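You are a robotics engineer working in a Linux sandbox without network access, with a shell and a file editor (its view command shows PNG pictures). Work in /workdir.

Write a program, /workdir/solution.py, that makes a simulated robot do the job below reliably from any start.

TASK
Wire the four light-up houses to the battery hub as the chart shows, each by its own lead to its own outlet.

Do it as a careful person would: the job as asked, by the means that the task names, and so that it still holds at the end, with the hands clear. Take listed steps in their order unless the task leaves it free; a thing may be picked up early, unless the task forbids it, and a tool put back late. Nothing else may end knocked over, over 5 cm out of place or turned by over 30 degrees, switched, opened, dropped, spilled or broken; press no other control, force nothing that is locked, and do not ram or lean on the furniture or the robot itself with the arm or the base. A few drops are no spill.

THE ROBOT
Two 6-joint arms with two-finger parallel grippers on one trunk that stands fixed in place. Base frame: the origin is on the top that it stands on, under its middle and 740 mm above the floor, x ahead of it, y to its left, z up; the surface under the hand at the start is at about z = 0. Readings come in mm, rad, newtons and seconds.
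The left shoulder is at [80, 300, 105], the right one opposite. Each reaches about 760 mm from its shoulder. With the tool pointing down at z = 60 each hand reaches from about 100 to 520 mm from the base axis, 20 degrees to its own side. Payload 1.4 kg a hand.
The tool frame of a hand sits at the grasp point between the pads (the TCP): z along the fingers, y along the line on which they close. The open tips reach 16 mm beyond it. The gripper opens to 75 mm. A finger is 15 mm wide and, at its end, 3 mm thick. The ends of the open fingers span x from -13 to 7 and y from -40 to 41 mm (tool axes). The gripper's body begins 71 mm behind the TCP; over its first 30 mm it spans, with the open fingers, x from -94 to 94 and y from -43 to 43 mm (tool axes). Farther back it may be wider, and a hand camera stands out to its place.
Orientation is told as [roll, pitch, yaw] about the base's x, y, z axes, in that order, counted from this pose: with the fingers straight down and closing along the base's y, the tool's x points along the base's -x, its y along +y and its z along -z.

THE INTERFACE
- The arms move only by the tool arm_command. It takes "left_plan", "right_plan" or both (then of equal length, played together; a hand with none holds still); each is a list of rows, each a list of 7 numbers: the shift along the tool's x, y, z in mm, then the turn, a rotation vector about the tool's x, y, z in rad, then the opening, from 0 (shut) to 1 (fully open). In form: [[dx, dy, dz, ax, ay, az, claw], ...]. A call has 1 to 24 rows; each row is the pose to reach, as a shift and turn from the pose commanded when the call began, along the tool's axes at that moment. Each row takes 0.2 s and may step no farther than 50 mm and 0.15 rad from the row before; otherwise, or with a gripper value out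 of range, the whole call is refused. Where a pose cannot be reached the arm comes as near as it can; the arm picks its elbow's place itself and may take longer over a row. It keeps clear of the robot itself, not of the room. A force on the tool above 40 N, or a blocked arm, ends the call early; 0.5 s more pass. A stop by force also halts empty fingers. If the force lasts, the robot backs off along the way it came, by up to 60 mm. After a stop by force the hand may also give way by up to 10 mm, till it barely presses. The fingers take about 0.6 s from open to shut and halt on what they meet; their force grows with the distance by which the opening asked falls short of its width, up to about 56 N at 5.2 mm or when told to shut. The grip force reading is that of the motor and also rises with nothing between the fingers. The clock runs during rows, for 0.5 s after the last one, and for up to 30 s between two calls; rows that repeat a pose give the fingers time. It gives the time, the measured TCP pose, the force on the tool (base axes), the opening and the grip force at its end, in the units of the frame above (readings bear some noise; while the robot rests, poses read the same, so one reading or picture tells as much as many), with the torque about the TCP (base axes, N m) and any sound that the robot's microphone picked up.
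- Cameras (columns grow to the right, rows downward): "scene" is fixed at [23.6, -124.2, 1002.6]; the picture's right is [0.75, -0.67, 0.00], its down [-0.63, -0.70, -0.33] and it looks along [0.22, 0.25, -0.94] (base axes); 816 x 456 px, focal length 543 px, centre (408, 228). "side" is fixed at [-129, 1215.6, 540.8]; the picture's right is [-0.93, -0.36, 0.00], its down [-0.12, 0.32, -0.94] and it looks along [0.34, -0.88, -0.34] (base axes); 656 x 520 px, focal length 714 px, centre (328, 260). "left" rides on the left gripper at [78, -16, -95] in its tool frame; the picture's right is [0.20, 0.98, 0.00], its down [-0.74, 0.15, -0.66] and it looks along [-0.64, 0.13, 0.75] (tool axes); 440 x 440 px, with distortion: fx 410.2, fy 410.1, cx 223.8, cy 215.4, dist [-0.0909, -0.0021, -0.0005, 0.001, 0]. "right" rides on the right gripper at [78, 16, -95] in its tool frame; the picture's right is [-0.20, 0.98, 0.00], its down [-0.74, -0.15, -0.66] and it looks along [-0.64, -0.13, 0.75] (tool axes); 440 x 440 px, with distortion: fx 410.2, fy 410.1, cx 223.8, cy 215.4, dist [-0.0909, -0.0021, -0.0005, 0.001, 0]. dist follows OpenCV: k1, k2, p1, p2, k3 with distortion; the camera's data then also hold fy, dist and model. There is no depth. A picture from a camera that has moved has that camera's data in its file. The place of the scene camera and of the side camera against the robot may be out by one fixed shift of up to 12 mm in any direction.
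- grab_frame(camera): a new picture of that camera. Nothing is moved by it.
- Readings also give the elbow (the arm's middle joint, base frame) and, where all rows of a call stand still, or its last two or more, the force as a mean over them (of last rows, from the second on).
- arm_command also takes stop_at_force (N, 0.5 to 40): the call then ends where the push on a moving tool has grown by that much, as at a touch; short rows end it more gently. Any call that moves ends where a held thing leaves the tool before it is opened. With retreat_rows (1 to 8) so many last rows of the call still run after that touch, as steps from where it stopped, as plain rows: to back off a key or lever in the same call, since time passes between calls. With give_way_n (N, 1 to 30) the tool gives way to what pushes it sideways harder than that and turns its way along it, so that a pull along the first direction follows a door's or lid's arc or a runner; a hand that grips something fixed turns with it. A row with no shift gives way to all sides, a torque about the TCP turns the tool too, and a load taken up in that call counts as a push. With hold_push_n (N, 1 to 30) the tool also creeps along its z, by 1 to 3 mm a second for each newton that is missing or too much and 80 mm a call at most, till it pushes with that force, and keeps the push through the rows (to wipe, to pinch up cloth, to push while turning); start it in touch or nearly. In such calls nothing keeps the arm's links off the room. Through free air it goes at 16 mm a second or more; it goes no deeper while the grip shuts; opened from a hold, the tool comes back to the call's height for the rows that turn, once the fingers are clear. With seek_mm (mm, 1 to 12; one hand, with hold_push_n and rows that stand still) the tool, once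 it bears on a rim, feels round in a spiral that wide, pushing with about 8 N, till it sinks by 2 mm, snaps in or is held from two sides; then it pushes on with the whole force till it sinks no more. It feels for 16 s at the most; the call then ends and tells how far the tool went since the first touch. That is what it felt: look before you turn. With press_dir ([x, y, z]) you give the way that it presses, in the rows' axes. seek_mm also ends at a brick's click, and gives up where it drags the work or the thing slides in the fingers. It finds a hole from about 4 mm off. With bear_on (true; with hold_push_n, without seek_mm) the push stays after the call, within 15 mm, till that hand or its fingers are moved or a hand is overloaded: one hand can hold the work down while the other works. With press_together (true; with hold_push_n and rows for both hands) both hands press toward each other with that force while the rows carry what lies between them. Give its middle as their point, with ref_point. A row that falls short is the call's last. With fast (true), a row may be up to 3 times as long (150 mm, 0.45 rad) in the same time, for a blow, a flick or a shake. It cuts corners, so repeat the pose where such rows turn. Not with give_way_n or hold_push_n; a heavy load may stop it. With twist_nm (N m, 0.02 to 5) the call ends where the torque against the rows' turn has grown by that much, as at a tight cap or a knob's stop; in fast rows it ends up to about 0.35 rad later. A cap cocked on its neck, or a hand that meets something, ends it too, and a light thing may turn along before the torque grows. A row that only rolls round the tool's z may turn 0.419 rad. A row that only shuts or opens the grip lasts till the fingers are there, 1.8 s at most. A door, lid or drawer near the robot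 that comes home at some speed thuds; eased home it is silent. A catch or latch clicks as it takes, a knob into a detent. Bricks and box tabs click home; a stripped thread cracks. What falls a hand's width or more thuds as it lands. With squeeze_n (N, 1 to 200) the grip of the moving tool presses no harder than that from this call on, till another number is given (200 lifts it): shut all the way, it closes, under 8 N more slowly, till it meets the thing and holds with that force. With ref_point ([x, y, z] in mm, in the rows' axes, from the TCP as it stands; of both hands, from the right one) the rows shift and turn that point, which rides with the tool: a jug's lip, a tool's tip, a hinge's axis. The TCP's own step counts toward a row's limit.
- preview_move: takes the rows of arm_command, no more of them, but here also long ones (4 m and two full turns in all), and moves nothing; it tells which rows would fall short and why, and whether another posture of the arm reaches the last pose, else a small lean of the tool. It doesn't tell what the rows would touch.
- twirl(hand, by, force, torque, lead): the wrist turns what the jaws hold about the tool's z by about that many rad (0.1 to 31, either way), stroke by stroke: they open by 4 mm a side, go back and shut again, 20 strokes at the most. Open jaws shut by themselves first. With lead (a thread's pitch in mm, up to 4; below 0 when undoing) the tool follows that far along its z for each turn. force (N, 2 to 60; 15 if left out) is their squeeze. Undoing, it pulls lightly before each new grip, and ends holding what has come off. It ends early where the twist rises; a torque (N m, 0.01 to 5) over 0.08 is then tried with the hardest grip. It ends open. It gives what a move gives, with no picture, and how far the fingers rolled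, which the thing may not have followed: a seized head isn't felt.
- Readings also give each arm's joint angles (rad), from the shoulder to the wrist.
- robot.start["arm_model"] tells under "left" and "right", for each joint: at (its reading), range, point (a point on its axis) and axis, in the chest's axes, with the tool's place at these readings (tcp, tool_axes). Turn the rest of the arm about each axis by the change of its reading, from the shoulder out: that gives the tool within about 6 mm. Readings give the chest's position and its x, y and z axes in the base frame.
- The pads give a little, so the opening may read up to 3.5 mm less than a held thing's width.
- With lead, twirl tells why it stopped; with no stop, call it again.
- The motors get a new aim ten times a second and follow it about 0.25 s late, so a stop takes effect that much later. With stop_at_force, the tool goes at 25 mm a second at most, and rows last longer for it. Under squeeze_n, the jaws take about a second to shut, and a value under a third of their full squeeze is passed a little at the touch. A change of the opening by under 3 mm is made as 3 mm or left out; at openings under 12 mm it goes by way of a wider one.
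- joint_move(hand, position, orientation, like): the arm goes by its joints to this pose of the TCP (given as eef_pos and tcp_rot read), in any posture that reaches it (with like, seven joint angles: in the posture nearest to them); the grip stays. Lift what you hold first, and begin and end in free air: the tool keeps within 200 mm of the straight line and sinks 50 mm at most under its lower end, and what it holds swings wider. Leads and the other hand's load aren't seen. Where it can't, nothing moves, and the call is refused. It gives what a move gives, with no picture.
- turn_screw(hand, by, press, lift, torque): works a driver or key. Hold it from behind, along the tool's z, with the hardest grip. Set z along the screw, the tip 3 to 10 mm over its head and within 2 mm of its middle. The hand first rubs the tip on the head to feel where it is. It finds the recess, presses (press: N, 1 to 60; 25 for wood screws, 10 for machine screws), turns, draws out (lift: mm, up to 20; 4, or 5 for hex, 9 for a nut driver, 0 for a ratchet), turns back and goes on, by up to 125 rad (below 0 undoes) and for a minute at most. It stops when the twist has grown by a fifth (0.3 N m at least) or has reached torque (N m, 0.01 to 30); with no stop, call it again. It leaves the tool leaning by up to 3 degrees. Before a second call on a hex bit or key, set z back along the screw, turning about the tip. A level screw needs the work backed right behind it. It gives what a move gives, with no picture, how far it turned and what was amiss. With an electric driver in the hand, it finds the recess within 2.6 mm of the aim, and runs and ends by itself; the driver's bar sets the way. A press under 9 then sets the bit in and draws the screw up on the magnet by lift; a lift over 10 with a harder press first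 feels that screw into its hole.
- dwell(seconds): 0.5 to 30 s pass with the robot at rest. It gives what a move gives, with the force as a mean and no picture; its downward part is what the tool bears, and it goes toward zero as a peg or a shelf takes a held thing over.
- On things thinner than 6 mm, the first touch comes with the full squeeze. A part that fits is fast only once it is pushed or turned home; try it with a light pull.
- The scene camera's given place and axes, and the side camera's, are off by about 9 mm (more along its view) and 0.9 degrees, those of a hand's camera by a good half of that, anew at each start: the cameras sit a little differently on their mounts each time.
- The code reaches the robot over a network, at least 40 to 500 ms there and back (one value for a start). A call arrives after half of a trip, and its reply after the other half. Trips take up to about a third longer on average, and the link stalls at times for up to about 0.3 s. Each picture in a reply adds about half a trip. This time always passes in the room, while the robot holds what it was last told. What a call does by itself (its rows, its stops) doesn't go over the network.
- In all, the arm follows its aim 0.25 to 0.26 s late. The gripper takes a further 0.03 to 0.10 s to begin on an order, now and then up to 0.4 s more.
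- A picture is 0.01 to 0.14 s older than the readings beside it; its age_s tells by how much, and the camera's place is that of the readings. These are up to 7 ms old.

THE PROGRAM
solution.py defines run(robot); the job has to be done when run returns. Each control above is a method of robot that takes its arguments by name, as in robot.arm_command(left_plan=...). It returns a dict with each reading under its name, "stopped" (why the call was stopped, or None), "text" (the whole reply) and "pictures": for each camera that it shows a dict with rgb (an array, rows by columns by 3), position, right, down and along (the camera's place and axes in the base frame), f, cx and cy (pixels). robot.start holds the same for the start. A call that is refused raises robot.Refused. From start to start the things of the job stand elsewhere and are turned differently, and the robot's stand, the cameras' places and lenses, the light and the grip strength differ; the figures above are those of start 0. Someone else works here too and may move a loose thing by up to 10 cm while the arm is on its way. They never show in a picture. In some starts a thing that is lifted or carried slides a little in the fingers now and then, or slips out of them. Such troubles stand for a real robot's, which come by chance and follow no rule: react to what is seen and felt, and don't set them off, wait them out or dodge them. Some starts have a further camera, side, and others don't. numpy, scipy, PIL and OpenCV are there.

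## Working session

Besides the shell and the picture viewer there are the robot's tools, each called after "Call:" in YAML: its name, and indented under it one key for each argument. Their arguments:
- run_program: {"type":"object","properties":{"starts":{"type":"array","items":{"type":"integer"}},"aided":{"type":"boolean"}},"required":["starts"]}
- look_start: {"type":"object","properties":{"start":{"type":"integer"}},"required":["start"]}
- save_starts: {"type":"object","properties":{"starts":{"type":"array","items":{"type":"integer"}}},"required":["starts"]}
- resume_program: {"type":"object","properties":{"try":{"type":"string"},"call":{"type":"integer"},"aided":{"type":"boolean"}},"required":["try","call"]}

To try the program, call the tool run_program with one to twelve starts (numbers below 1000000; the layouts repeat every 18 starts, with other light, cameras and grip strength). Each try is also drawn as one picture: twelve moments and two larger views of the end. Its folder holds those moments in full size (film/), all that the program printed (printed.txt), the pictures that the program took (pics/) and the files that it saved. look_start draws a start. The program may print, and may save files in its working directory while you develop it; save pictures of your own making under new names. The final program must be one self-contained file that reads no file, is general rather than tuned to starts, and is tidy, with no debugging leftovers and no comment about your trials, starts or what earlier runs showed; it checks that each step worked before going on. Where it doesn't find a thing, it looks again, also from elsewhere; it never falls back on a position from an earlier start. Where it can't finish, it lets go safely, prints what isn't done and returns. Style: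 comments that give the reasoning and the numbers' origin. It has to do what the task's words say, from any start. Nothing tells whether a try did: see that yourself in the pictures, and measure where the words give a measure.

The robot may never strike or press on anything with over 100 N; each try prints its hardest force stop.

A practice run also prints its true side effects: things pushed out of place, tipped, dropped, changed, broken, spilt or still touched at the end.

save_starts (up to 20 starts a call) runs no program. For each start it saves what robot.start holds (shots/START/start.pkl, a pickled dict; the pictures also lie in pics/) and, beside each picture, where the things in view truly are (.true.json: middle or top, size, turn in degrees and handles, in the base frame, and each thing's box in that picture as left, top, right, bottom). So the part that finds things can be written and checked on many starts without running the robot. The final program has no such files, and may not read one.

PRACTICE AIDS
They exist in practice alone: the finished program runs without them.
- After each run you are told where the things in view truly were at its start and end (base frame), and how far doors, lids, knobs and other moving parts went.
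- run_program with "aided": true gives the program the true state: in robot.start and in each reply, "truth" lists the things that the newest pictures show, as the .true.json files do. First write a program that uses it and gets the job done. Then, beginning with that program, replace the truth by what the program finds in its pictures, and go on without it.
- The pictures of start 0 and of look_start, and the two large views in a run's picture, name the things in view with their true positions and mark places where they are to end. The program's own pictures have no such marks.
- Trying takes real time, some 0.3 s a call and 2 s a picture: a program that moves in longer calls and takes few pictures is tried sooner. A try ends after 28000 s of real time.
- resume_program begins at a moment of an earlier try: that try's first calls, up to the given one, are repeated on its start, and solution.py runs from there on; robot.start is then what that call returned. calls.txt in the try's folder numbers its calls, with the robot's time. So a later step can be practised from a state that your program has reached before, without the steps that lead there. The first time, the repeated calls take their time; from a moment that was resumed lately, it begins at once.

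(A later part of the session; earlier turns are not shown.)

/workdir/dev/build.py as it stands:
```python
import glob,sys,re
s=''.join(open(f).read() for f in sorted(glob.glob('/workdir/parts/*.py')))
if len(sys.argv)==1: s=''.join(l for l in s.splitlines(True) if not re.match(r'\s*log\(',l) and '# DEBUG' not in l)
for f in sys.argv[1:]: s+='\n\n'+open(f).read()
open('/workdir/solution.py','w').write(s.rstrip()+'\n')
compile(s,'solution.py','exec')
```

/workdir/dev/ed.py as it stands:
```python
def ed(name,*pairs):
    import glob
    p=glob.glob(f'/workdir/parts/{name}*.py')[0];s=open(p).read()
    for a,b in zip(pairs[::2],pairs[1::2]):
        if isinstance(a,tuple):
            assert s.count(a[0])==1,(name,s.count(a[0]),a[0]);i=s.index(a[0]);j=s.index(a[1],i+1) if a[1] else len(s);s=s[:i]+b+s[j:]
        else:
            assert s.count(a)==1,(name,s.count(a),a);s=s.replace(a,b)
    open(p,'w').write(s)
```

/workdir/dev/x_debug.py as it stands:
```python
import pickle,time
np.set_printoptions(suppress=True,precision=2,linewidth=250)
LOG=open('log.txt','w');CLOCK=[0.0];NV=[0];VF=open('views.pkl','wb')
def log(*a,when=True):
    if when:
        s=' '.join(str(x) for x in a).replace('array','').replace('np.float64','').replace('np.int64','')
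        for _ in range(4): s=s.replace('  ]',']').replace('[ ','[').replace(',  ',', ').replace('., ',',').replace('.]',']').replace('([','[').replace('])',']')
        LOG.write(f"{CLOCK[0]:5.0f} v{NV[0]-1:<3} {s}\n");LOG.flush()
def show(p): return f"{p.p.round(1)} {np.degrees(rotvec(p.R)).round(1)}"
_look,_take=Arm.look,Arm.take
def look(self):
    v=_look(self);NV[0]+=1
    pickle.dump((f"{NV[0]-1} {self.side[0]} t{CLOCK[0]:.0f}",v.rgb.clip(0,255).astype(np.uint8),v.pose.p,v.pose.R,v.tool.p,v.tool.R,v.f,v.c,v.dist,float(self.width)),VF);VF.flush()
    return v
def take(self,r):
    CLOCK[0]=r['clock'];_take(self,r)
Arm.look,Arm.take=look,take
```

```bash
cd /workdir && cat parts/a_head.py parts/e_arm.py
```

```text
"""Wires the four light-up houses to the battery hub as the chart shows.

Lengths are in mm, angles in rad, forces in N; places are in the base frame
unless a comment says otherwise.
"""
import contextlib
import copy
import functools
import itertools

import cv2
import numpy as np
from scipy.ndimage import gaussian_filter1d
from scipy.spatial.transform import Rotation

# ---------------------------------------------------------------- geometry

X, Y, Z = np.eye(3)
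TOOL_DOWN = np.diag([-1.0, 1.0, -1.0])      # tool axes at roll = pitch = yaw = 0


def rot(vector):
    return cv2.Rodrigues(np.asarray(vector, float))[0]


def rotvec(matrix):
    return Rotation.from_matrix(matrix).as_rotvec()


def norm(vector):
    return float(np.linalg.norm(vector))


def wrap(angle):
    return (angle + np.pi) % (2 * np.pi) - np.pi


class Pose:
    """A place p and axes R (columns); a @ b chains two poses."""

    def __init__(self, p=(0, 0, 0), R=None):
        self.p = np.array(p, float)
        self.R = np.eye(3) if R is None else np.array(R, float)

    def __matmul__(self, other):
        return Pose(self.p + self.R @ other.p, self.R @ other.R)

    def inv(self):
        return Pose(-self.R.T @ self.p, self.R.T)

    def at(self, points):
        return np.asarray(points, float) @ self.R.T + self.p

    def moved(self, shift):
        return Pose(self.p + shift, self.R)

    def toward(self, other, part):
        return Pose(self.p + part * (other.p - self.p),
                    rot(part * rotvec(other.R @ self.R.T)) @ self.R)

    @property
    def heading(self):
        return float(np.arctan2(self.R[1, 0], self.R[0, 0]))


def level(p, heading):
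    return Pose(p, rot(Z * heading))


# ---------------------------------------------------------------- the arms

class Trouble(Exception):
    """A step did not work; it may be tried again."""


def hand_pose(p, heading, tilt):
    """The fingers point down and, by tilt, ahead; the camera is behind them."""
    return Pose(p, rot(Z * heading) @ rot(-Y * tilt) @ TOOL_DOWN)


class Kinematics:
    """The six real joints of an arm (the model's third is a dummy)."""
    USED = [0, 1, 3, 4, 5, 6]

    def __init__(self, start, side):
        model = start["arm_model"][side]
        chest = Pose(start["chest position"], Rotation.from_matrix(np.array(start["chest axes"]).T).as_matrix())
        self.home, self.range = (np.array(model[k])[self.USED] for k in ("at", "range"))
        self.points = chest.at(np.array(model["point"])[self.USED])
        self.axes = np.array(model["axis"])[self.USED] @ chest.R.T
        self.axes /= np.linalg.norm(self.axes, axis=1, keepdims=True)
        self.tool = chest @ Pose(model["tcp"], Rotation.from_matrix(np.array(model["tool_axes"]).T).as_matrix())
        self.base = self.points[0] * [1, 1, 0]
        self.range[0, 1] = 1.42     # swung farther inward, the arm meets the pole between the bases

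    def corrected(self, errors):
        """The arm as it truly is, if its joints read short by the first six errors
        and it stands shifted by the last three."""
        true = copy.copy(self)
        true.home, true.points, true.tool = self.home - errors[:6], self.points + errors[6:], self.tool.moved(errors[6:])
        return true

    def bearing(self, point):
        return float(np.arctan2(point[1] - self.base[1], point[0] - self.base[0]))

    def forward(self, q):
        """The tool's pose and its Jacobian."""
        link, points, axes = Pose(), [], []
        for point, axis, angle in zip(self.points, self.axes, q - self.home):
            points.append(link.at(point))
            axes.append(link.R @ axis)
            turn = rot(axis * angle)
            link = link @ Pose(point - turn @ point, turn)
        tool = link @ self.tool
        return tool, np.vstack([np.cross(axes, tool.p - np.array(points)).T, np.array(axes).T])

    def solve(self, goal, q=None):
        """Joint angles for a pose, and how far (rad) they keep from the joints'
        ends and from a stretched elbow; below 0 if it is out of reach."""
        if q is None:
            q = self.home.copy()
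            q[0] += (self.bearing(goal.p) - self.bearing(self.tool.p)) * self.axes[0, 2]
            q[5] += wrap(np.arctan2(-goal.R[0, 1], goal.R[1, 1]) - self.bearing(goal.p)) * self.axes[5, 2]
        for _ in range(16):
            tool, jacobian = self.forward(q)
            miss = np.r_[(goal.p - tool.p) / 200, rotvec(goal.R @ tool.R.T)]
            if abs(miss).max() < 5e-5:
                # The elbow is straight at 0.24 rad.
                return q, min((q - self.range[:, 0]).min(), (self.range[:, 1] - q).min(), q[2] - 0.45)
            jacobian[:3] /= 200
            step = np.linalg.solve(jacobian.T @ jacobian + 2e-4 * np.eye(6), jacobian.T @ miss)
            q = q + step * min(1, 0.4 / (abs(step).max() + 1e-9))
        return q, -1.0

    def route(self, start, q, goal, speed):
        """Joint angles row by row, easing in and out. The TCP goes straight; the
        hand turns as its joints would, so never through the roll's dead sector."""
        end, room = self.solve(goal, q if norm(rotvec(goal.R @ start.R.T)) < 0.5 else None)
        if room < 0.02:
            raise Trouble("a pose is out of reach")
        # A radian counts as the 250 mm from the wrist to the fingertips.
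        length = max(norm(goal.p - start.p), 250 * abs(end - q).max())
        count = int(np.ceil(max(1.5 * length / (0.2 * speed), 0.55 * length ** 0.5, 1)))
        route = [q]
        for share in (1 - np.cos(np.pi * np.arange(1, count + 1) / count)) / 2:
            between = q + share * (end - q)
            step, room = self.solve(Pose(start.toward(goal, share).p, self.forward(between)[0].R), between)
            if room < 0 and share > 0.2:
                raise Trouble("the way is out of reach")
            route.append(step if room >= 0 else between)
        return np.array(route)


class Arm:
    """Moves one arm. Its joints are springs with dry friction: each stops short
    of its aim, so the aim is led by that slack. Rows count from the pose last
    commanded, which a stop changes untold; so that pose is learnt from where the
    joints come to rest."""
    # Measured by turning each joint to and fro, and by pressing on a plinth.
    SAG = np.array([0, -2, -2.4, -0.8, 0.6, 0.2]) / 1000
    SLACK = np.array([7.1, 15.7, 19, 15.2, 15.3, 14.4]) / 1000
    SCATTER = 0.0035
    STIFFNESS = np.array([80, 80, 80, 10, 10, 10]) * 1000.0     # N mm / rad

    def __init__(self, robot, side):
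        self.robot, self.side = robot, side
        self.told = self.kin = Kinematics(robot.start, side)        # as it reads, and as it truly is
        self.take(robot.start)
        self.aim = self.read            # the pose last commanded
        self.doubt = self.SLACK ** 2    # the variance of its joint angles
        self.opening = 75.0             # the opening last commanded
        self.give = 14                  # how far a cord may hold the hand off its goal
        self.mount = self.read.inv() @ camera_pose(robot.start["pictures"][side])
        self.eye = find_camera(robot.start["pictures"][side], self.mount, self.width)

    @property
    def pose(self):
        return self.kin.forward(self.q)[0]

    def find_camera(self):
        self.eye = find_camera(self.robot.grab_frame(camera=self.side)["pictures"][self.side], self.mount, self.width)

    def take(self, reading):
        place, turn, joints, self.width = (reading[f"{self.side}_{name}"] for name in
                                           ("eef_pos", "tcp_rot", "joint angles", "grip_width"))
        self.read = Pose(place, Rotation.from_euler("xyz", turn).as_matrix() @ TOOL_DOWN)
        self.q = self.told.solve(self.read, np.array(joints)[self.told.USED])[0]

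    def send(self, aims, **options):
        """One call. Gives why it ended early, if it did."""
        steps = [self.aim.inv() @ aim for aim in aims]
        plan = [[float(v) for v in (*s.p, *rotvec(s.R), self.opening / 75)] for s in steps]
        try:
            reading = self.robot.arm_command(**{f"{self.side}_plan": plan}, **options)
        except self.robot.Refused as refusal:
            raise Trouble(f"a move was refused: {refusal}") from None
        self.take(reading)
        self.aim = aims[-1]
        short = next((reading[k] for k in reading if k.startswith(f"{self.side} hand")), None)
        if reading["stopped"] or short:
            self.aim, self.doubt = self.read, (2 * self.SLACK) ** 2
        return reading["stopped"], short

    def play(self, aims, opening=None, **options):
        """Sends these aims as rows, with more between where a step is too long."""
        def steps(a, b):
            count = int(max(norm(b.p - a.p) / 48, norm(rotvec(b.R @ a.R.T)) / 0.14)) + 1
            return [a.toward(b, (k + 1) / count) for k in range(count)]

        self.opening = self.opening if opening is None else opening
        rows = [row for a, b in zip([self.aim] + aims, aims) for row in steps(a, b)]
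        for first in range(0, len(rows), 24):
            before = self.aim
            stopped, short = self.send(rows[first:first + 24], **options)
            if short:       # at the edge of what the robot allows, the next small move would fall short too
                self.send(steps(self.aim, before)[:1] * 3)
            if stopped or short:
                raise Trouble(f"the {self.side} arm was held up: {stopped or short}")

    def fingers(self, opening, **options):
        self.play([self.aim] * 5, opening, **options)

    def slack(self, q):
        """The shoulder's friction grows with its load, as the arm leans out."""
        return self.SLACK + [0, 0.019 * (q[1] + 0.08), 0, 0, 0, 0]

    def lead(self, q, turn):
        """How far ahead to aim each joint for this turn; a joint that is to stay
        is aimed at the middle of its slack, where it does not creep."""
        return self.SAG + np.sign(turn) * (abs(turn) > 0.0008) * self.slack(q) * (0.87 + 0.15 * ramp(abs(turn), 0, 0.02))

    def move(self, goal, speed=200, opening=None, learn=True):
        route = self.kin.route(self.pose, self.q, goal, speed)
        turns = [route[min(k + 2, len(route) - 1)] - route[max(k - 3, 0)] for k in range(1, len(route))]
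        if norm(route[-1] - route[0]) < 0.15:
            turns = [route[-1] - route[0]] * len(turns)
        low, high = self.kin.range.T
        aims = [np.clip(q + self.lead(q, turn), low + 0.01, high - 0.01) for q, turn in zip(route[1:], turns)]
        self.play([self.told.forward(q)[0] for q in aims + aims[-1:]], opening)
        if learn:
            # A Kalman step for each joint; one that was to stay may rest anywhere in its slack.
            noise = np.where(abs(turns[-1]) > 0.0008, self.SCATTER, 0.6 * self.slack(self.q)) ** 2
            self.doubt = self.doubt + (self.SCATTER / 3) ** 2
            gain = self.doubt / (self.doubt + noise)
            self.aim = self.told.forward(aims[-1] + gain * (self.q + self.lead(self.q, turns[-1]) - aims[-1]))[0]
            self.doubt = (1 - gain) * self.doubt

    def carry(self, goal):
        """Goes in short legs, since a cord may have been caught with the plug: the wrist
        then gives by 6 mm a newton, while a free hand arrives within 5 mm."""
        stops = [self.pose]
        for q in self.kin.route(self.pose, self.q, goal, 50):
            pose = self.kin.forward(q)[0]
            if norm(pose.p - stops[-1].p) > 45 and norm(goal.p - pose.p) > 15 and self.kin.solve(pose, q)[1] > 0.03:
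                stops.append(pose)
        for last, stop in zip(stops, stops[1:] + [goal]):
            self.move(stop, learn=False)
            log("    leg", round(norm(self.pose.p - stop.p), 1), when=norm(self.pose.p - stop.p) > 5)
            if norm(self.pose.p - stop.p) > self.give:
                self.move(last, learn=False)
                raise Trouble(f"a cord holds the {self.side} hand back")

    def shift(self, by, speed, learn=True):
        """Moves the hand by so much; where that would stretch the arm too far, it draws in as well."""
        inward = -rot(Z * self.kin.bearing(self.pose.p))[:, 0]
        goals = [self.pose.moved(by + inward * far) for far in (0, 10, 20, 35, 60)]
        self.move(next((goal for goal in goals if self.kin.solve(goal, self.q)[1] > 0.03), goals[0]), speed, learn=learn)

    def bent(self, goal, force, point, since):
        """The aim at which the soft joints, coming from the angles since, put the
        hand at the goal and press with this force at this point."""
        q = self.kin.solve(goal, self.q)[0]
        load = self.kin.forward(q)[1].T @ np.r_[force, np.cross(point - goal.p, force)]
        return self.told.forward(q + load / self.STIFFNESS + self.lead(q, q - since))[0]

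    def look(self):
        """A picture from this hand; it also tells where the hand has crept to."""
        picture = self.robot.grab_frame(camera=self.side)["pictures"][self.side]
        self.read = camera_pose(picture) @ self.mount.inv()
        self.q = self.told.solve(self.read, self.q)[0]
        tool = self.pose
        whole = View(picture, tool @ self.eye)
        view = whole.hiding([tool.at(part) for part in finger_parts(self.width) + [FINGER_RAILS]], 2)
        view.arm, view.q, view.tool, view.whole = self, self.q, tool, whole
        return view

    def place(self, view):
        """Moves one of its views to where it is now thought to have been taken."""
        view.tool = self.kin.forward(view.q)[0]
        view.pose = view.whole.pose = view.tool @ self.eye


class Calibration:
    """The joints read off by fixed angles and each arm by a fixed shift, which adds
    up to centimetres. Least squares finds these errors and the fixtures' places
    together: a fixture stands level, and in one place from wherever it is seen."""
    ARM_DOUBT = [0.02] * 3 + [0.06] * 3 + [9] * 3
    # What such errors leave unexplained in a sighting: the links' flex, the camera's mount.
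    NOISE = spread_of([1.5] * 3 + [0.008] * 3)

    def __init__(self, arms):
        self.arms, self.fixtures, self.sightings = arms, [], []
        self.state = np.zeros(18)       # nine errors an arm, then x, y and heading of each fixture

    def learn(self, view, fixture, fit):
        if fixture not in self.fixtures:
            self.fixtures.append(fixture)
            self.state = np.r_[self.state, fit.pose.p[:2], fit.pose.heading]
        self.sightings.append((view.arm, view.q, fixture, view.tool.inv() @ fit.pose, np.linalg.inv(fit.spread + self.NOISE)))
        prior = np.r_[np.tile(self.ARM_DOUBT, 2) ** -2.0, np.zeros(len(self.state) - 18)]
        self.apply()
        for _ in range(4):
            info, pull = np.diag(prior), -prior * self.state
            for arm, q, fixture, relative, weight in self.sightings:
                tool, jacobian = arm.kin.forward(q)
                seen = tool @ relative
                miss = np.r_[fixture.pose.p - seen.p, rotvec(fixture.pose.R @ seen.R.T)]
                a, f = 9 * self.arms.index(arm), 18 + 3 * self.fixtures.index(fixture)
                gain = np.zeros((6, len(self.state)))
                gain[:, a:a + 6] = jacobian
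                gain[:3, a:a + 9] += np.c_[np.cross(jacobian[3:].T, seen.p - tool.p).T, np.eye(3)]
                gain[[0, 1, 5], [f, f + 1, f + 2]] = -1
                weighted = gain.T @ weight / (1 + miss @ weight @ miss / 20)       # wild sightings count little
                info, pull = info + weighted @ gain, pull + weighted @ miss
            self.state = self.state + np.linalg.solve(info, pull)
            self.apply()

    def apply(self):
        for arm, errors in zip(self.arms, self.state[:18].reshape(2, 9)):
            arm.kin = arm.told.corrected(errors)
        for fixture, (x, y, heading) in zip(self.fixtures, self.state[18:].reshape(-1, 3)):
            fixture.pose = level([x, y, 0], heading)
```

```bash
cd /workdir && python3 - <<'EOF'
import sys;sys.path.insert(0,'/workdir/dev')
from ed import ed
ed('f', "np.arange(-6, 7) / 4, (0, 80)):", "np.arange(-6, 7) / 4, (0, -40, 80)):",
   "(arm is not self.busy) + farther / 10", "(arm is not self.busy) + abs(farther) / 10")
EOF
python3 dev/build.py dev/x_debug.py && cat dev/t_reach.py && python3 dev/t_reach.py 2>&1 | tail -30
```

```text
exec(open('/workdir/dev/fake.py').read())
job=fake_job(3);room=job.room;room.plugs=[];arm=job.hands.arms[0]
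job.order=list(COLOURS);job.lead=job.colour='red'
class Stop(Exception): pass
def travel(arm,pose,*a): raise Stop(arm.side,pose)
job.hands.travel=travel
for p in ([130,300],[165,284],[180,300],[200,310],[199,359],[150,380],[130,220],[100,420],[230,300],[344,401],[130,130],[100,0],[140,0],[60,150]):
    row='';t=time.time()
    for h in range(-180,180,15):
        pose=level([*p,7.5],np.radians(h));ok=[g for g in GRIPS for a in job.hands.arms if job.room_for(a,g,pose)>=-1]
        row+='.' if not ok else ('#' if any(g.plugs_in for g in ok) else ('+' if any(g.tilt>0 for g in ok) else '-'))
    try: job.hands.look_at(np.r_[p,0.]);l='no look'
    except Stop as s: l=f'{s.args[0]} {s.args[1].p.round()}'
    try: job.hands.look_at(np.r_[p,0.],290);l2='no look'
    except Stop as s: l2=f'{s.args[0]} {s.args[1].p.round()}'
    print(p,row,l,l2,round((time.time()-t)/24,2))
[130, 300] ........................ left [148. 302.  97.] no look 0.4
[165, 284] .++++++++--..++++++++--. left [183. 283.  97.] right [163. 176. 146.] 0.38
[180, 300] .-+++++##+--.-++##++++-- left [163. 298. 135.] right [176. 192. 146.] 0.37
[200, 310] --+++++###----#####+++-- left [164. 306. 131.] left [164. 306. 131.] 0.36
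[199, 359] ---+++++####---+####++++ left [166. 343. 131.] left [166. 343. 131.] 0.36
[150, 380] +--.+++++###+--.++###+++ left [124. 354. 131.] left [124. 354. 131.] 0.37
[130, 220] -++++---.----++++---.--- right [152. 145. 120.] right [151. 138. 161.] 0.3
[100, 420] ++....+++++###....+++##+ left [ 99. 383. 131.] left [ 99. 383. 131.] 0.36
[230, 300] -+++++####+--+#####++++- left [193. 298. 131.] left [149. 295. 155.] 0.34
[344, 401] +++++++++###########++++ left [310. 387. 131.] left [292. 377. 166.] 0.32
[130, 130] #+####+++++++++++#####++ left [114. 163. 131.] left [104. 180. 166.] 0.22
[100, 0] .-######+++-.-+++######- left [155.  49. 115.] left [158.  56. 155.] 0.15
[140, 0] -#########++-++######### left [129.  35. 131.] left [134.  57. 166.] 0.18
[60, 150] -###...---+--+++...---+- right [122. 102. 120.] right [145.  84. 146.] 0.2
```

Call:
run_program:
  starts: [16,14,39,40,41,42,43,44]

```text
start 16: the program ran to its end; ended at 995 s after 766 calls; force stops 0; side effects: none; picture: runs/028_start16/film.png
truly, at the start (base frame, mm): yellow lead middle [290.0, -161.0, 3.0]; yellow plug middle [185.0, -57.0, 8.0], turned -122.0 degrees; yellow plug middle [230.0, -43.0, 8.0], turned -122.0 degrees; white lead middle [302.0, 275.0, 2.0]; white plug middle [316.0, 126.0, 8.0], turned -54.0 degrees; white plug middle [345.0, 163.0, 8.0], turned -63.0 degrees; red lead middle [287.0, -201.0, 4.0]; red plug middle [321.0, -59.0, 8.0], turned -104.0 degrees; red plug middle [358.0, -89.0, 8.0], turned -121.0 degrees; blue lead middle [229.0, 335.0, 2.0]; blue plug middle [213.0, 189.0, 8.0], turned -91.0 degrees; blue plug middle [256.0, 206.0, 8.0], turned -94.0 degrees; tall turned pedestal middle [405.0, -355.0, 36.0], turned 0.0 degrees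; lamp post middle [490.0, -348.0, 41.0], turned 0.0 degrees; short turned pedestal middle [330.0, -365.0, 26.0], turned 0.0 degrees; gold deer middle [410.0, -442.0, 28.0], turned -95.0 degrees
truly, at the end (base frame, mm): yellow lead middle [325.0, 199.0, 12.0]; yellow plug middle [411.0, 400.0, 32.0], turned 66.0 degrees; yellow plug middle [411.0, 60.0, 32.0], turned 8.0 degrees; white lead middle [308.0, 144.0, 9.0]; white plug middle [411.0, -20.0, 32.0], turned -140.0 degrees; white plug middle [411.0, 300.0, 32.0], turned -121.0 degrees; red lead middle [339.0, 74.0, 20.0]; red plug middle [411.0, 200.0, 32.0], turned 94.0 degrees; red plug middle [411.0, -60.0, 32.0], turned -91.0 degrees; blue lead middle [299.0, -58.0, 10.0]; blue plug middle [411.0, -209.0, 32.0], turned 139.0 degrees; blue plug middle [411.0, 20.0, 32.0], turned -73.0 degrees; checked village house middle [250.0, -532.0, 53.0], turned -91.0 degrees; gingham village house middle [322.0, -532.0, 53.0], turned -94.0 degrees; snow roof middle [252.0, -395.0, 24.0], turned -87.0 degrees; short turned pedestal middle [330.0, -442.0, 26.0], turned 0.0 degrees
blue lead: outlet 2 to the house at y = -210
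red lead: outlet 4 to the house at y = 201
white lead: outlet 3 to the house at y = 301
yellow lead: outlet 1 to the house at y = 402
setback: the white plug is not home in its house
setback: the white plug is not home in its house
setback: the white plug is no longer where it was
setback: the red plug is no longer where it was
setback: the red plug is not home in its house
setback: the red plug is not home in its house
setback: the red plug is not held well: the fingers are 19.4 mm apart
setback: the red plug is no longer where it was
setback: the red plug is no longer where it was
setback: the red plug is no longer where it was
setback: the blue plug is no longer where it was
all eight plugs are home

start 14: the program ran to its end; ended at 955 s after 723 calls; force stops 0; side effects: none; picture: runs/028_start14/film.png
truly, at the start (base frame, mm): yellow lead middle [181.0, 209.0, 2.0]; yellow plug middle [234.0, 347.0, 8.0], turned -123.0 degrees; yellow plug middle [265.0, 311.0, 8.0], turned -101.0 degrees; white lead middle [374.0, 521.0, 2.0]; white plug middle [317.0, 394.0, 8.0], turned -120.0 degrees; white plug middle [363.0, 386.0, 8.0], turned -126.0 degrees; red lead middle [285.0, 66.0, 2.0]; red plug middle [313.0, 211.0, 8.0], turned -104.0 degrees; red plug middle [349.0, 182.0, 8.0], turned -120.0 degrees; blue lead middle [150.0, 563.0, 2.0]; blue plug middle [190.0, 421.0, 8.0], turned -69.0 degrees; blue plug middle [224.0, 454.0, 8.0], turned -72.0 degrees; gingham village house middle [322.0, -232.0, 53.0], turned -94.0 degrees; street board middle [463.0, -400.0, 16.0], turned -90.0 degrees; checked village house middle [250.0, -232.0, 53.0], turned -91.0 degrees; gold deer middle [410.0, -142.0, 28.0], turned -95.0 degrees
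truly, at the end (base frame, mm): yellow lead middle [312.0, 531.0, 11.0]; yellow plug middle [411.0, 700.0, 32.0], turned 167.0 degrees; yellow plug middle [411.0, 360.0, 32.0], turned 9.0 degrees; white lead middle [339.0, 441.0, 17.0]; white plug middle [411.0, 600.0, 32.0], turned 93.0 degrees; white plug middle [411.0, 280.0, 32.0], turned 91.0 degrees; red lead middle [289.0, 370.0, 11.0]; red plug middle [411.0, 500.0, 32.0], turned 77.0 degrees; red plug middle [411.0, 240.0, 32.0], turned 61.0 degrees; blue lead middle [304.0, 203.0, 12.0]; blue plug middle [411.0, 320.0, 32.0], turned 125.0 degrees; blue plug middle [411.0, 90.0, 32.0], turned 149.0 degrees; green brush tree middle [250.0, -450.0, 43.0], turned -90.0 degrees; picket fence middle [255.0, -523.0, 19.0], turned -86.0 degrees; green brush tree middle [325.0, -448.0, 43.0], turned -90.0 degrees; picket fence middle [325.0, -518.0, 19.0], turned -93.0 degrees
blue lead: outlet 2 to the house at y = 78
red lead: outlet 4 to the house at y = 491
white lead: outlet 3 to the house at y = 591
yellow lead: outlet 1 to the house at y = 692
setback: the white plug is no longer where it was
setback: the yellow plug is no longer where it was
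setback: the yellow plug did not find its house
setback: the blue plug is no longer where it was
setback: the red plug is no longer where it was
setback: the red lead lies over its own plug
setback: the red lead lies over its own plug
setback: the red lead lies over its own plug
setback: the blue plug is no longer where it was
all eight plugs are home

start 39: the program ran to its end; ended at 859 s after 625 calls; force stops 0; side effects: none; picture: runs/028_start39/film.png
truly, at the start (base frame, mm): yellow lead middle [180.0, -104.0, 2.0]; yellow plug middle [237.0, 32.0, 8.0], turned -125.0 degrees; yellow plug middle [267.0, -5.0, 8.0], turned -103.0 degrees; white lead middle [312.0, 206.0, 3.0]; white plug middle [315.0, 62.0, 8.0], turned -82.0 degrees; white plug middle [356.0, 84.0, 8.0], turned -73.0 degrees; red lead middle [361.0, -146.0, 2.0]; red plug middle [322.0, -3.0, 8.0], turned -77.0 degrees; red plug middle [367.0, -14.0, 8.0], turned -93.0 degrees; blue lead middle [283.0, 344.0, 2.0]; blue plug middle [244.0, 201.0, 8.0], turned -100.0 degrees; blue plug middle [290.0, 212.0, 8.0], turned -116.0 degrees; tall turned pedestal middle [405.0, -355.0, 36.0], turned 0.0 degrees; lamp post middle [490.0, -348.0, 41.0], turned 0.0 degrees; short turned pedestal middle [330.0, -365.0, 26.0], turned 0.0 degrees; gold deer middle [410.0, -442.0, 28.0], turned -95.0 degrees
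truly, at the end (base frame, mm): yellow lead middle [335.0, 205.0, 15.0]; yellow plug middle [411.0, 60.0, 32.0], turned 129.0 degrees; yellow plug middle [411.0, 400.0, 32.0], turned 118.0 degrees; white lead middle [308.0, 153.0, 10.0]; white plug middle [411.0, -20.0, 32.0], turned 97.0 degrees; white plug middle [411.0, 300.0, 32.0], turned -117.0 degrees; red lead middle [309.0, 70.0, 16.0]; red plug middle [411.0, -60.0, 32.0], turned -80.0 degrees; red plug middle [411.0, 200.0, 32.0], turned 33.0 degrees; blue lead middle [317.0, -41.0, 11.0]; blue plug middle [411.0, -210.0, 32.0], turned 137.0 degrees; blue plug middle [411.0, 20.0, 32.0], turned -138.0 degrees; checked village house middle [250.0, -532.0, 53.0], turned -91.0 degrees; gingham village house middle [322.0, -532.0, 53.0], turned -94.0 degrees; snow roof middle [252.0, -395.0, 24.0], turned -87.0 degrees; short turned pedestal middle [330.0, -442.0, 26.0], turned 0.0 degrees
blue lead: outlet 2 to the house at y = -207
red lead: outlet 4 to the house at y = 203
white lead: outlet 3 to the house at y = 303
yellow lead: outlet 1 to the house at y = 403
setback: there is no place to lay the yellow plug
setback: the blue plug is no longer where it was
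setback: the yellow plug is no longer where it was
setback: the red plug is no longer where it was
all eight plugs are home

start 40: the program ran to its end; ended at 1525 s after 898 calls; force stops 0; side effects: blue lead is still touched; picture: runs/028_start40/film.png
truly, at the start (base frame, mm): yellow lead middle [315.0, -165.0, 3.0]; yellow plug middle [220.0, -53.0, 8.0], turned -49.0 degrees; yellow plug middle [265.0, -43.0, 8.0], turned -62.0 degrees; white lead middle [287.0, 194.0, 2.0]; white plug middle [233.0, 57.0, 8.0], turned -117.0 degrees; white plug middle [279.0, 63.0, 8.0], turned -100.0 degrees; red lead middle [358.0, -71.0, 2.0]; red plug middle [348.0, 76.0, 8.0], turned -109.0 degrees; red plug middle [390.0, 57.0, 8.0], turned -75.0 degrees; blue lead middle [257.0, 361.0, 2.0]; blue plug middle [209.0, 222.0, 8.0], turned -104.0 degrees; blue plug middle [255.0, 229.0, 8.0], turned -107.0 degrees; tall turned pedestal middle [405.0, -355.0, 36.0], turned 0.0 degrees; lamp post middle [490.0, -348.0, 41.0], turned 0.0 degrees; short turned pedestal middle [330.0, -365.0, 26.0], turned 0.0 degrees; gold deer middle [410.0, -442.0, 28.0], turned -95.0 degrees
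truly, at the end (base frame, mm): yellow lead middle [313.0, 220.0, 11.0]; yellow plug middle [411.0, 400.0, 32.0], turned 92.0 degrees; yellow plug middle [411.0, 60.0, 32.0], turned -93.0 degrees; white lead middle [344.0, 158.0, 16.0]; white plug middle [411.0, -20.0, 32.0], turned 147.0 degrees; white plug middle [411.0, 300.0, 32.0], turned 151.0 degrees; red lead middle [334.0, 66.0, 16.0]; red plug middle [411.0, 200.0, 32.0], turned 28.0 degrees; red plug middle [411.0, -60.0, 32.0], turned -84.0 degrees; blue lead middle [129.0, 282.0, 3.0]; blue plug middle [204.0, 200.0, 8.0], turned -133.0 degrees; blue plug middle [175.0, 157.0, 9.0], turned -44.0 degrees; checked village house middle [250.0, -532.0, 53.0], turned -91.0 degrees; gingham village house middle [322.0, -532.0, 53.0], turned -94.0 degrees; snow roof middle [252.0, -395.0, 24.0], turned -87.0 degrees; short turned pedestal middle [330.0, -442.0, 26.0], turned 0.0 degrees
 the left arm was held up: row 3 (row 3: the arm would meet the robot's body; short by 4.0 mm and 0.0 rad)
setback: the left arm was held up: row 4 (row 4: the arm would meet the robot's body; short by 5.0 mm and 0.0 rad)
setback: the fingers do not get down by the blue plug
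setback: the left arm was held up: row 2 (row 2: the arm would meet the robot's body; short by 7.0 mm and 0.017 rad)
setback: the left arm was held up: row 4 (row 4: the arm would meet the robot's body; short by 6.0 mm and 0.0 rad)
setback: the left arm was held up: row 2 (row 2: the arm would meet the robot's body; short by 4.0 mm and 0.0 rad)
setback: the left arm was held up: row 3 (row 3: the arm would meet the robot's body; short by 6.0 mm and 0.0 rad)
setback: the left arm was held up: row 3 (row 3: the arm would meet the robot's body; short by 5.0 mm and 0.0 rad)
setback: the left arm was held up: row 3 (row 3: the arm would meet the robot's body; short by 4.0 mm and 0.0 rad)
setback: the left arm was held up: row 3 (row 3: the arm would meet the robot's body; short by 6.0 mm and 0.0 rad)
setback: the left arm was held up: row 2 (row 2: the arm would meet the robot's body; short by 4.0 mm and 0.0 rad)
setback: no hand can get at the blue cord
setback: the left arm was held up: row 2 (row 2: the arm would meet the robot's body; short by 4.0 mm and 0.0 rad)
setback: the left arm was held up: row 3 (row 3: the arm would meet the robot's body; short by 4.0 mm and 0.0 rad)
setback: the left arm was held up: row 3 (row 3: the arm would meet the robot's body; short by 3.0 mm and 0.0 rad)
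setback: the left arm was held up: row 3 (row 3: the arm would meet the robot's body; short by 4.0 mm and 0.0 rad)
setback: the left arm was held up: row 4 (row 4: the arm would meet the robot's body; short by 6.0 mm and 0.0 rad)
setback: the left arm was held up: row 3 (row 3: the arm would meet the robot's body; short by 7.0 mm and 0.0 rad)
setback: the left arm was held up: row 3 (row 3: the arm would meet the robot's body; short by 4.0 mm and 0.0 rad)
setback: the left arm was held up: row 3 (row 3: the arm would meet the robot's body; short by 4.0 mm and 0.0 rad)
setback: the fingers do not get down by the blue plug
setback: the left arm was held up: row 2 (row 2: the arm would meet the robot's body; short by 5.0 mm and 0.0 rad)
setback: the left arm was held up: row 2 (row 2: the arm would meet the robot's body; short by 6.0 mm and 0.0 rad)
not done: blue lead to outlet 2, blue lead to its house

start 41: the program ran to its end; ended at 909 s after 660 calls; force stops 0; side effects: none; picture: runs/028_start41/film.png
truly, at the start (base frame, mm): yellow lead middle [283.0, -59.0, 2.0]; yellow plug middle [321.0, 83.0, 8.0], turned -117.0 degrees; yellow plug middle [355.0, 51.0, 8.0], turned -95.0 degrees; white lead middle [350.0, 310.0, 2.0]; white plug middle [308.0, 169.0, 8.0], turned -112.0 degrees; white plug middle [354.0, 178.0, 8.0], turned -95.0 degrees; red lead middle [348.0, -256.0, 2.0]; red plug middle [335.0, -119.0, 8.0], turned -96.0 degrees; red plug middle [381.0, -130.0, 8.0], turned -89.0 degrees; blue lead middle [236.0, 222.0, 2.0]; blue plug middle [151.0, 101.0, 8.0], turned -120.0 degrees; blue plug middle [198.0, 96.0, 8.0], turned -123.0 degrees; tall turned pedestal middle [405.0, -355.0, 36.0], turned 0.0 degrees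; lamp post middle [490.0, -348.0, 41.0], turned 0.0 degrees; short turned pedestal middle [330.0, -365.0, 26.0], turned 0.0 degrees; gold deer middle [410.0, -442.0, 28.0], turned -95.0 degrees
truly, at the end (base frame, mm): yellow lead middle [339.0, 231.0, 23.0]; yellow plug middle [411.0, 60.0, 32.0], turned 14.0 degrees; yellow plug middle [411.0, 400.0, 32.0], turned 71.0 degrees; white lead middle [305.0, 141.0, 10.0]; white plug middle [411.0, -20.0, 32.0], turned -139.0 degrees; white plug middle [411.0, 300.0, 32.0], turned 135.0 degrees; red lead middle [334.0, 104.0, 26.0]; red plug middle [411.0, 200.0, 32.0], turned 54.0 degrees; red plug middle [411.0, -60.0, 32.0], turned -53.0 degrees; blue lead middle [287.0, -81.0, 11.0]; blue plug middle [411.0, -210.0, 31.0], turned 152.0 degrees; blue plug middle [411.0, 20.0, 32.0], turned -111.0 degrees; checked village house middle [250.0, -532.0, 53.0], turned -91.0 degrees; gingham village house middle [322.0, -532.0, 53.0], turned -94.0 degrees; snow roof middle [252.0, -395.0, 24.0], turned -87.0 degrees; short turned pedestal middle [330.0, -442.0, 26.0], turned 0.0 degrees
blue lead: outlet 2 to the house at y = -205
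red lead: outlet 4 to the house at y = 205
white lead: outlet 3 to the house at y = 305
yellow lead: outlet 1 to the house at y = 406
setback: the yellow plug is no longer where it was
setback: the fingers do not get down by the red plug
setback: the red lead lies over its own plug
setback: the red lead lies over its own plug
setback: the fingers do not get down by the red plug
all eight plugs are home

start 42: the program ran to its end; ended at 1085 s after 692 calls; force stops 0; side effects: none; picture: runs/028_start42/film.png
truly, at the start (base frame, mm): yellow lead middle [313.0, -120.0, 3.0]; yellow plug middle [333.0, 23.0, 8.0], turned -68.0 degrees; yellow plug middle [374.0, 0.0, 8.0], turned 24.0 degrees; white lead middle [388.0, 266.0, 2.0]; white plug middle [338.0, 137.0, 8.0], turned -118.0 degrees; white plug middle [384.0, 131.0, 8.0], turned -125.0 degrees; red lead middle [366.0, -199.0, 2.0]; red plug middle [322.0, -58.0, 8.0], turned 89.0 degrees; red plug middle [368.0, -67.0, 8.0], turned -89.0 degrees; blue lead middle [217.0, 313.0, 2.0]; blue plug middle [250.0, 169.0, 8.0], turned -72.0 degrees; blue plug middle [286.0, 200.0, 8.0], turned -74.0 degrees; tall turned pedestal middle [405.0, -355.0, 36.0], turned 0.0 degrees; lamp post middle [490.0, -348.0, 41.0], turned 0.0 degrees; short turned pedestal middle [330.0, -365.0, 26.0], turned 0.0 degrees; gold deer middle [410.0, -442.0, 28.0], turned -95.0 degrees
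truly, at the end (base frame, mm): yellow lead middle [331.0, 229.0, 20.0]; yellow plug middle [411.0, 400.0, 32.0], turned 72.0 degrees; yellow plug middle [411.0, 60.0, 32.0], turned -35.0 degrees; white lead middle [345.0, 168.0, 11.0]; white plug middle [411.0, 300.0, 32.0], turned -135.0 degrees; white plug middle [411.0, -20.0, 32.0], turned -151.0 degrees; red lead middle [329.0, 116.0, 22.0]; red plug middle [411.0, 200.0, 32.0], turned 77.0 degrees; red plug middle [411.0, -60.0, 32.0], turned -32.0 degrees; blue lead middle [307.0, -91.0, 11.0]; blue plug middle [411.0, 20.0, 32.0], turned -107.0 degrees; blue plug middle [411.0, -210.0, 32.0], turned 111.0 degrees; checked village house middle [250.0, -532.0, 53.0], turned -91.0 degrees; gingham village house middle [322.0, -532.0, 53.0], turned -94.0 degrees; snow roof middle [252.0, -395.0, 24.0], turned -87.0 degrees; short turned pedestal middle [330.0, -442.0, 26.0], turned 0.0 degrees
blue lead: outlet 2 to the house at y = -211
red lead: outlet 4 to the house at y = 198
white lead: outlet 3 to the house at y = 299
yellow lead: outlet 1 to the house at y = 399
setback: the yellow plug is no longer where it was
setback: the fingers do not get down by the yellow plug
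setback: another cord hangs on the yellow plug
setback: the yellow lead lies over its own plug
setback: the fingers do not get down by the yellow plug
setback: the yellow plug is no longer where it was
setback: a socket could not be made out
setback: the blue plug is no longer where it was
all eight plugs are home

start 43: the program ran to its end; ended at 1009 s after 590 calls; force stops 0; side effects: none; picture: runs/028_start43/film.png
truly, at the start (base frame, mm): yellow lead middle [233.0, -113.0, 2.0]; yellow plug middle [209.0, 33.0, 8.0], turned -93.0 degrees; yellow plug middle [253.0, 17.0, 8.0], turned -71.0 degrees; white lead middle [353.0, 255.0, 2.0]; white plug middle [353.0, 108.0, 8.0], turned -95.0 degrees; white plug middle [394.0, 130.0, 8.0], turned -79.0 degrees; red lead middle [371.0, -164.0, 2.0]; red plug middle [351.0, -18.0, 8.0], turned -85.0 degrees; red plug middle [395.0, -34.0, 8.0], turned -101.0 degrees; blue lead middle [262.0, 298.0, 2.0]; blue plug middle [247.0, 151.0, 8.0], turned -91.0 degrees; blue plug middle [290.0, 169.0, 8.0], turned -94.0 degrees; tall turned pedestal middle [405.0, -355.0, 36.0], turned 0.0 degrees; lamp post middle [490.0, -348.0, 41.0], turned 0.0 degrees; short turned pedestal middle [330.0, -365.0, 26.0], turned 0.0 degrees; gold deer middle [410.0, -442.0, 28.0], turned -95.0 degrees
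truly, at the end (base frame, mm): yellow lead middle [313.0, 219.0, 9.0]; yellow plug middle [411.0, 400.0, 32.0], turned 47.0 degrees; yellow plug middle [411.0, 60.0, 32.0], turned -89.0 degrees; white lead middle [346.0, 151.0, 29.0]; white plug middle [411.0, 300.0, 32.0], turned -134.0 degrees; white plug middle [411.0, -20.0, 32.0], turned 163.0 degrees; red lead middle [290.0, 65.0, 11.0]; red plug middle [411.0, 200.0, 32.0], turned 45.0 degrees; red plug middle [411.0, -60.0, 32.0], turned -76.0 degrees; blue lead middle [357.0, -109.0, 25.0]; blue plug middle [411.0, -210.0, 32.0], turned -91.0 degrees; blue plug middle [411.0, 20.0, 32.0], turned -89.0 degrees; checked village house middle [250.0, -532.0, 53.0], turned -91.0 degrees; gingham village house middle [322.0, -532.0, 53.0], turned -94.0 degrees; short turned pedestal middle [330.0, -442.0, 26.0], turned 0.0 degrees; gold deer middle [410.0, -442.0, 28.0], turned -95.0 degrees
blue lead: outlet 2 to the house at y = -208
red lead: outlet 4 to the house at y = 204
white lead: outlet 3 to the house at y = 305
yellow lead: outlet 1 to the house at y = 405
setback: the red plug is no longer where it was
setback: the blue plug is no longer where it was
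all eight plugs are home

start 44: the program ran to its end; ended at 925 s after 663 calls; force stops 1, the hardest at 44 N; side effects: none; picture: runs/028_start44/film.png
truly, at the start (base frame, mm): yellow lead middle [161.0, -213.0, 2.0]; yellow plug middle [200.0, -71.0, 8.0], turned -117.0 degrees; yellow plug middle [234.0, -103.0, 8.0], turned -96.0 degrees; white lead middle [268.0, 216.0, 4.0]; white plug middle [265.0, 67.0, 8.0], turned 43.0 degrees; white plug middle [308.0, 93.0, 8.0], turned -78.0 degrees; red lead middle [336.0, -217.0, 2.0]; red plug middle [327.0, -70.0, 8.0], turned -89.0 degrees; red plug middle [369.0, -89.0, 8.0], turned -105.0 degrees; blue lead middle [289.0, 257.0, 3.0]; blue plug middle [189.0, 146.0, 8.0], turned 41.0 degrees; blue plug middle [237.0, 139.0, 8.0], turned -96.0 degrees; tall turned pedestal middle [405.0, -355.0, 36.0], turned 0.0 degrees; lamp post middle [490.0, -348.0, 41.0], turned 0.0 degrees; short turned pedestal middle [330.0, -365.0, 26.0], turned 0.0 degrees; gold deer middle [410.0, -442.0, 28.0], turned -95.0 degrees
truly, at the end (base frame, mm): yellow lead middle [311.0, 226.0, 11.0]; yellow plug middle [411.0, 400.0, 32.0], turned 69.0 degrees; yellow plug middle [411.0, 60.0, 32.0], turned -50.0 degrees; white lead middle [320.0, 109.0, 12.0]; white plug middle [411.0, -20.0, 32.0], turned 137.0 degrees; white plug middle [411.0, 299.0, 32.0], turned 92.0 degrees; red lead middle [299.0, 52.0, 12.0]; red plug middle [411.0, 200.0, 32.0], turned 62.0 degrees; red plug middle [411.0, -60.0, 32.0], turned -52.0 degrees; blue lead middle [328.0, -28.0, 13.0]; blue plug middle [411.0, -210.0, 32.0], turned 71.0 degrees; blue plug middle [411.0, 20.0, 32.0], turned -85.0 degrees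; checked village house middle [250.0, -532.0, 53.0], turned -91.0 degrees; gingham village house middle [322.0, -532.0, 53.0], turned -94.0 degrees; snow roof middle [252.0, -395.0, 24.0], turned -87.0 degrees; short turned pedestal middle [330.0, -442.0, 26.0], turned 0.0 degrees
blue lead: outlet 2 to the house at y = -209
red lead: outlet 4 to the house at y = 200
white lead: outlet 3 to the house at y = 300
yellow lead: outlet 1 to the house at y = 400
setback: the blue plug is no longer where it was
setback: the red lead lies over its own plug
setback: the yellow plug is no longer where it was
setback: the yellow plug needs another grip
setback: the yellow plug is no longer where it was
setback: the right arm was held up: stopped in row 1 (right hand): the force on the tool passed its limit at 44 N (the readings are from after the stop); the commanded pose is now the measured one
all eight plugs are home
```

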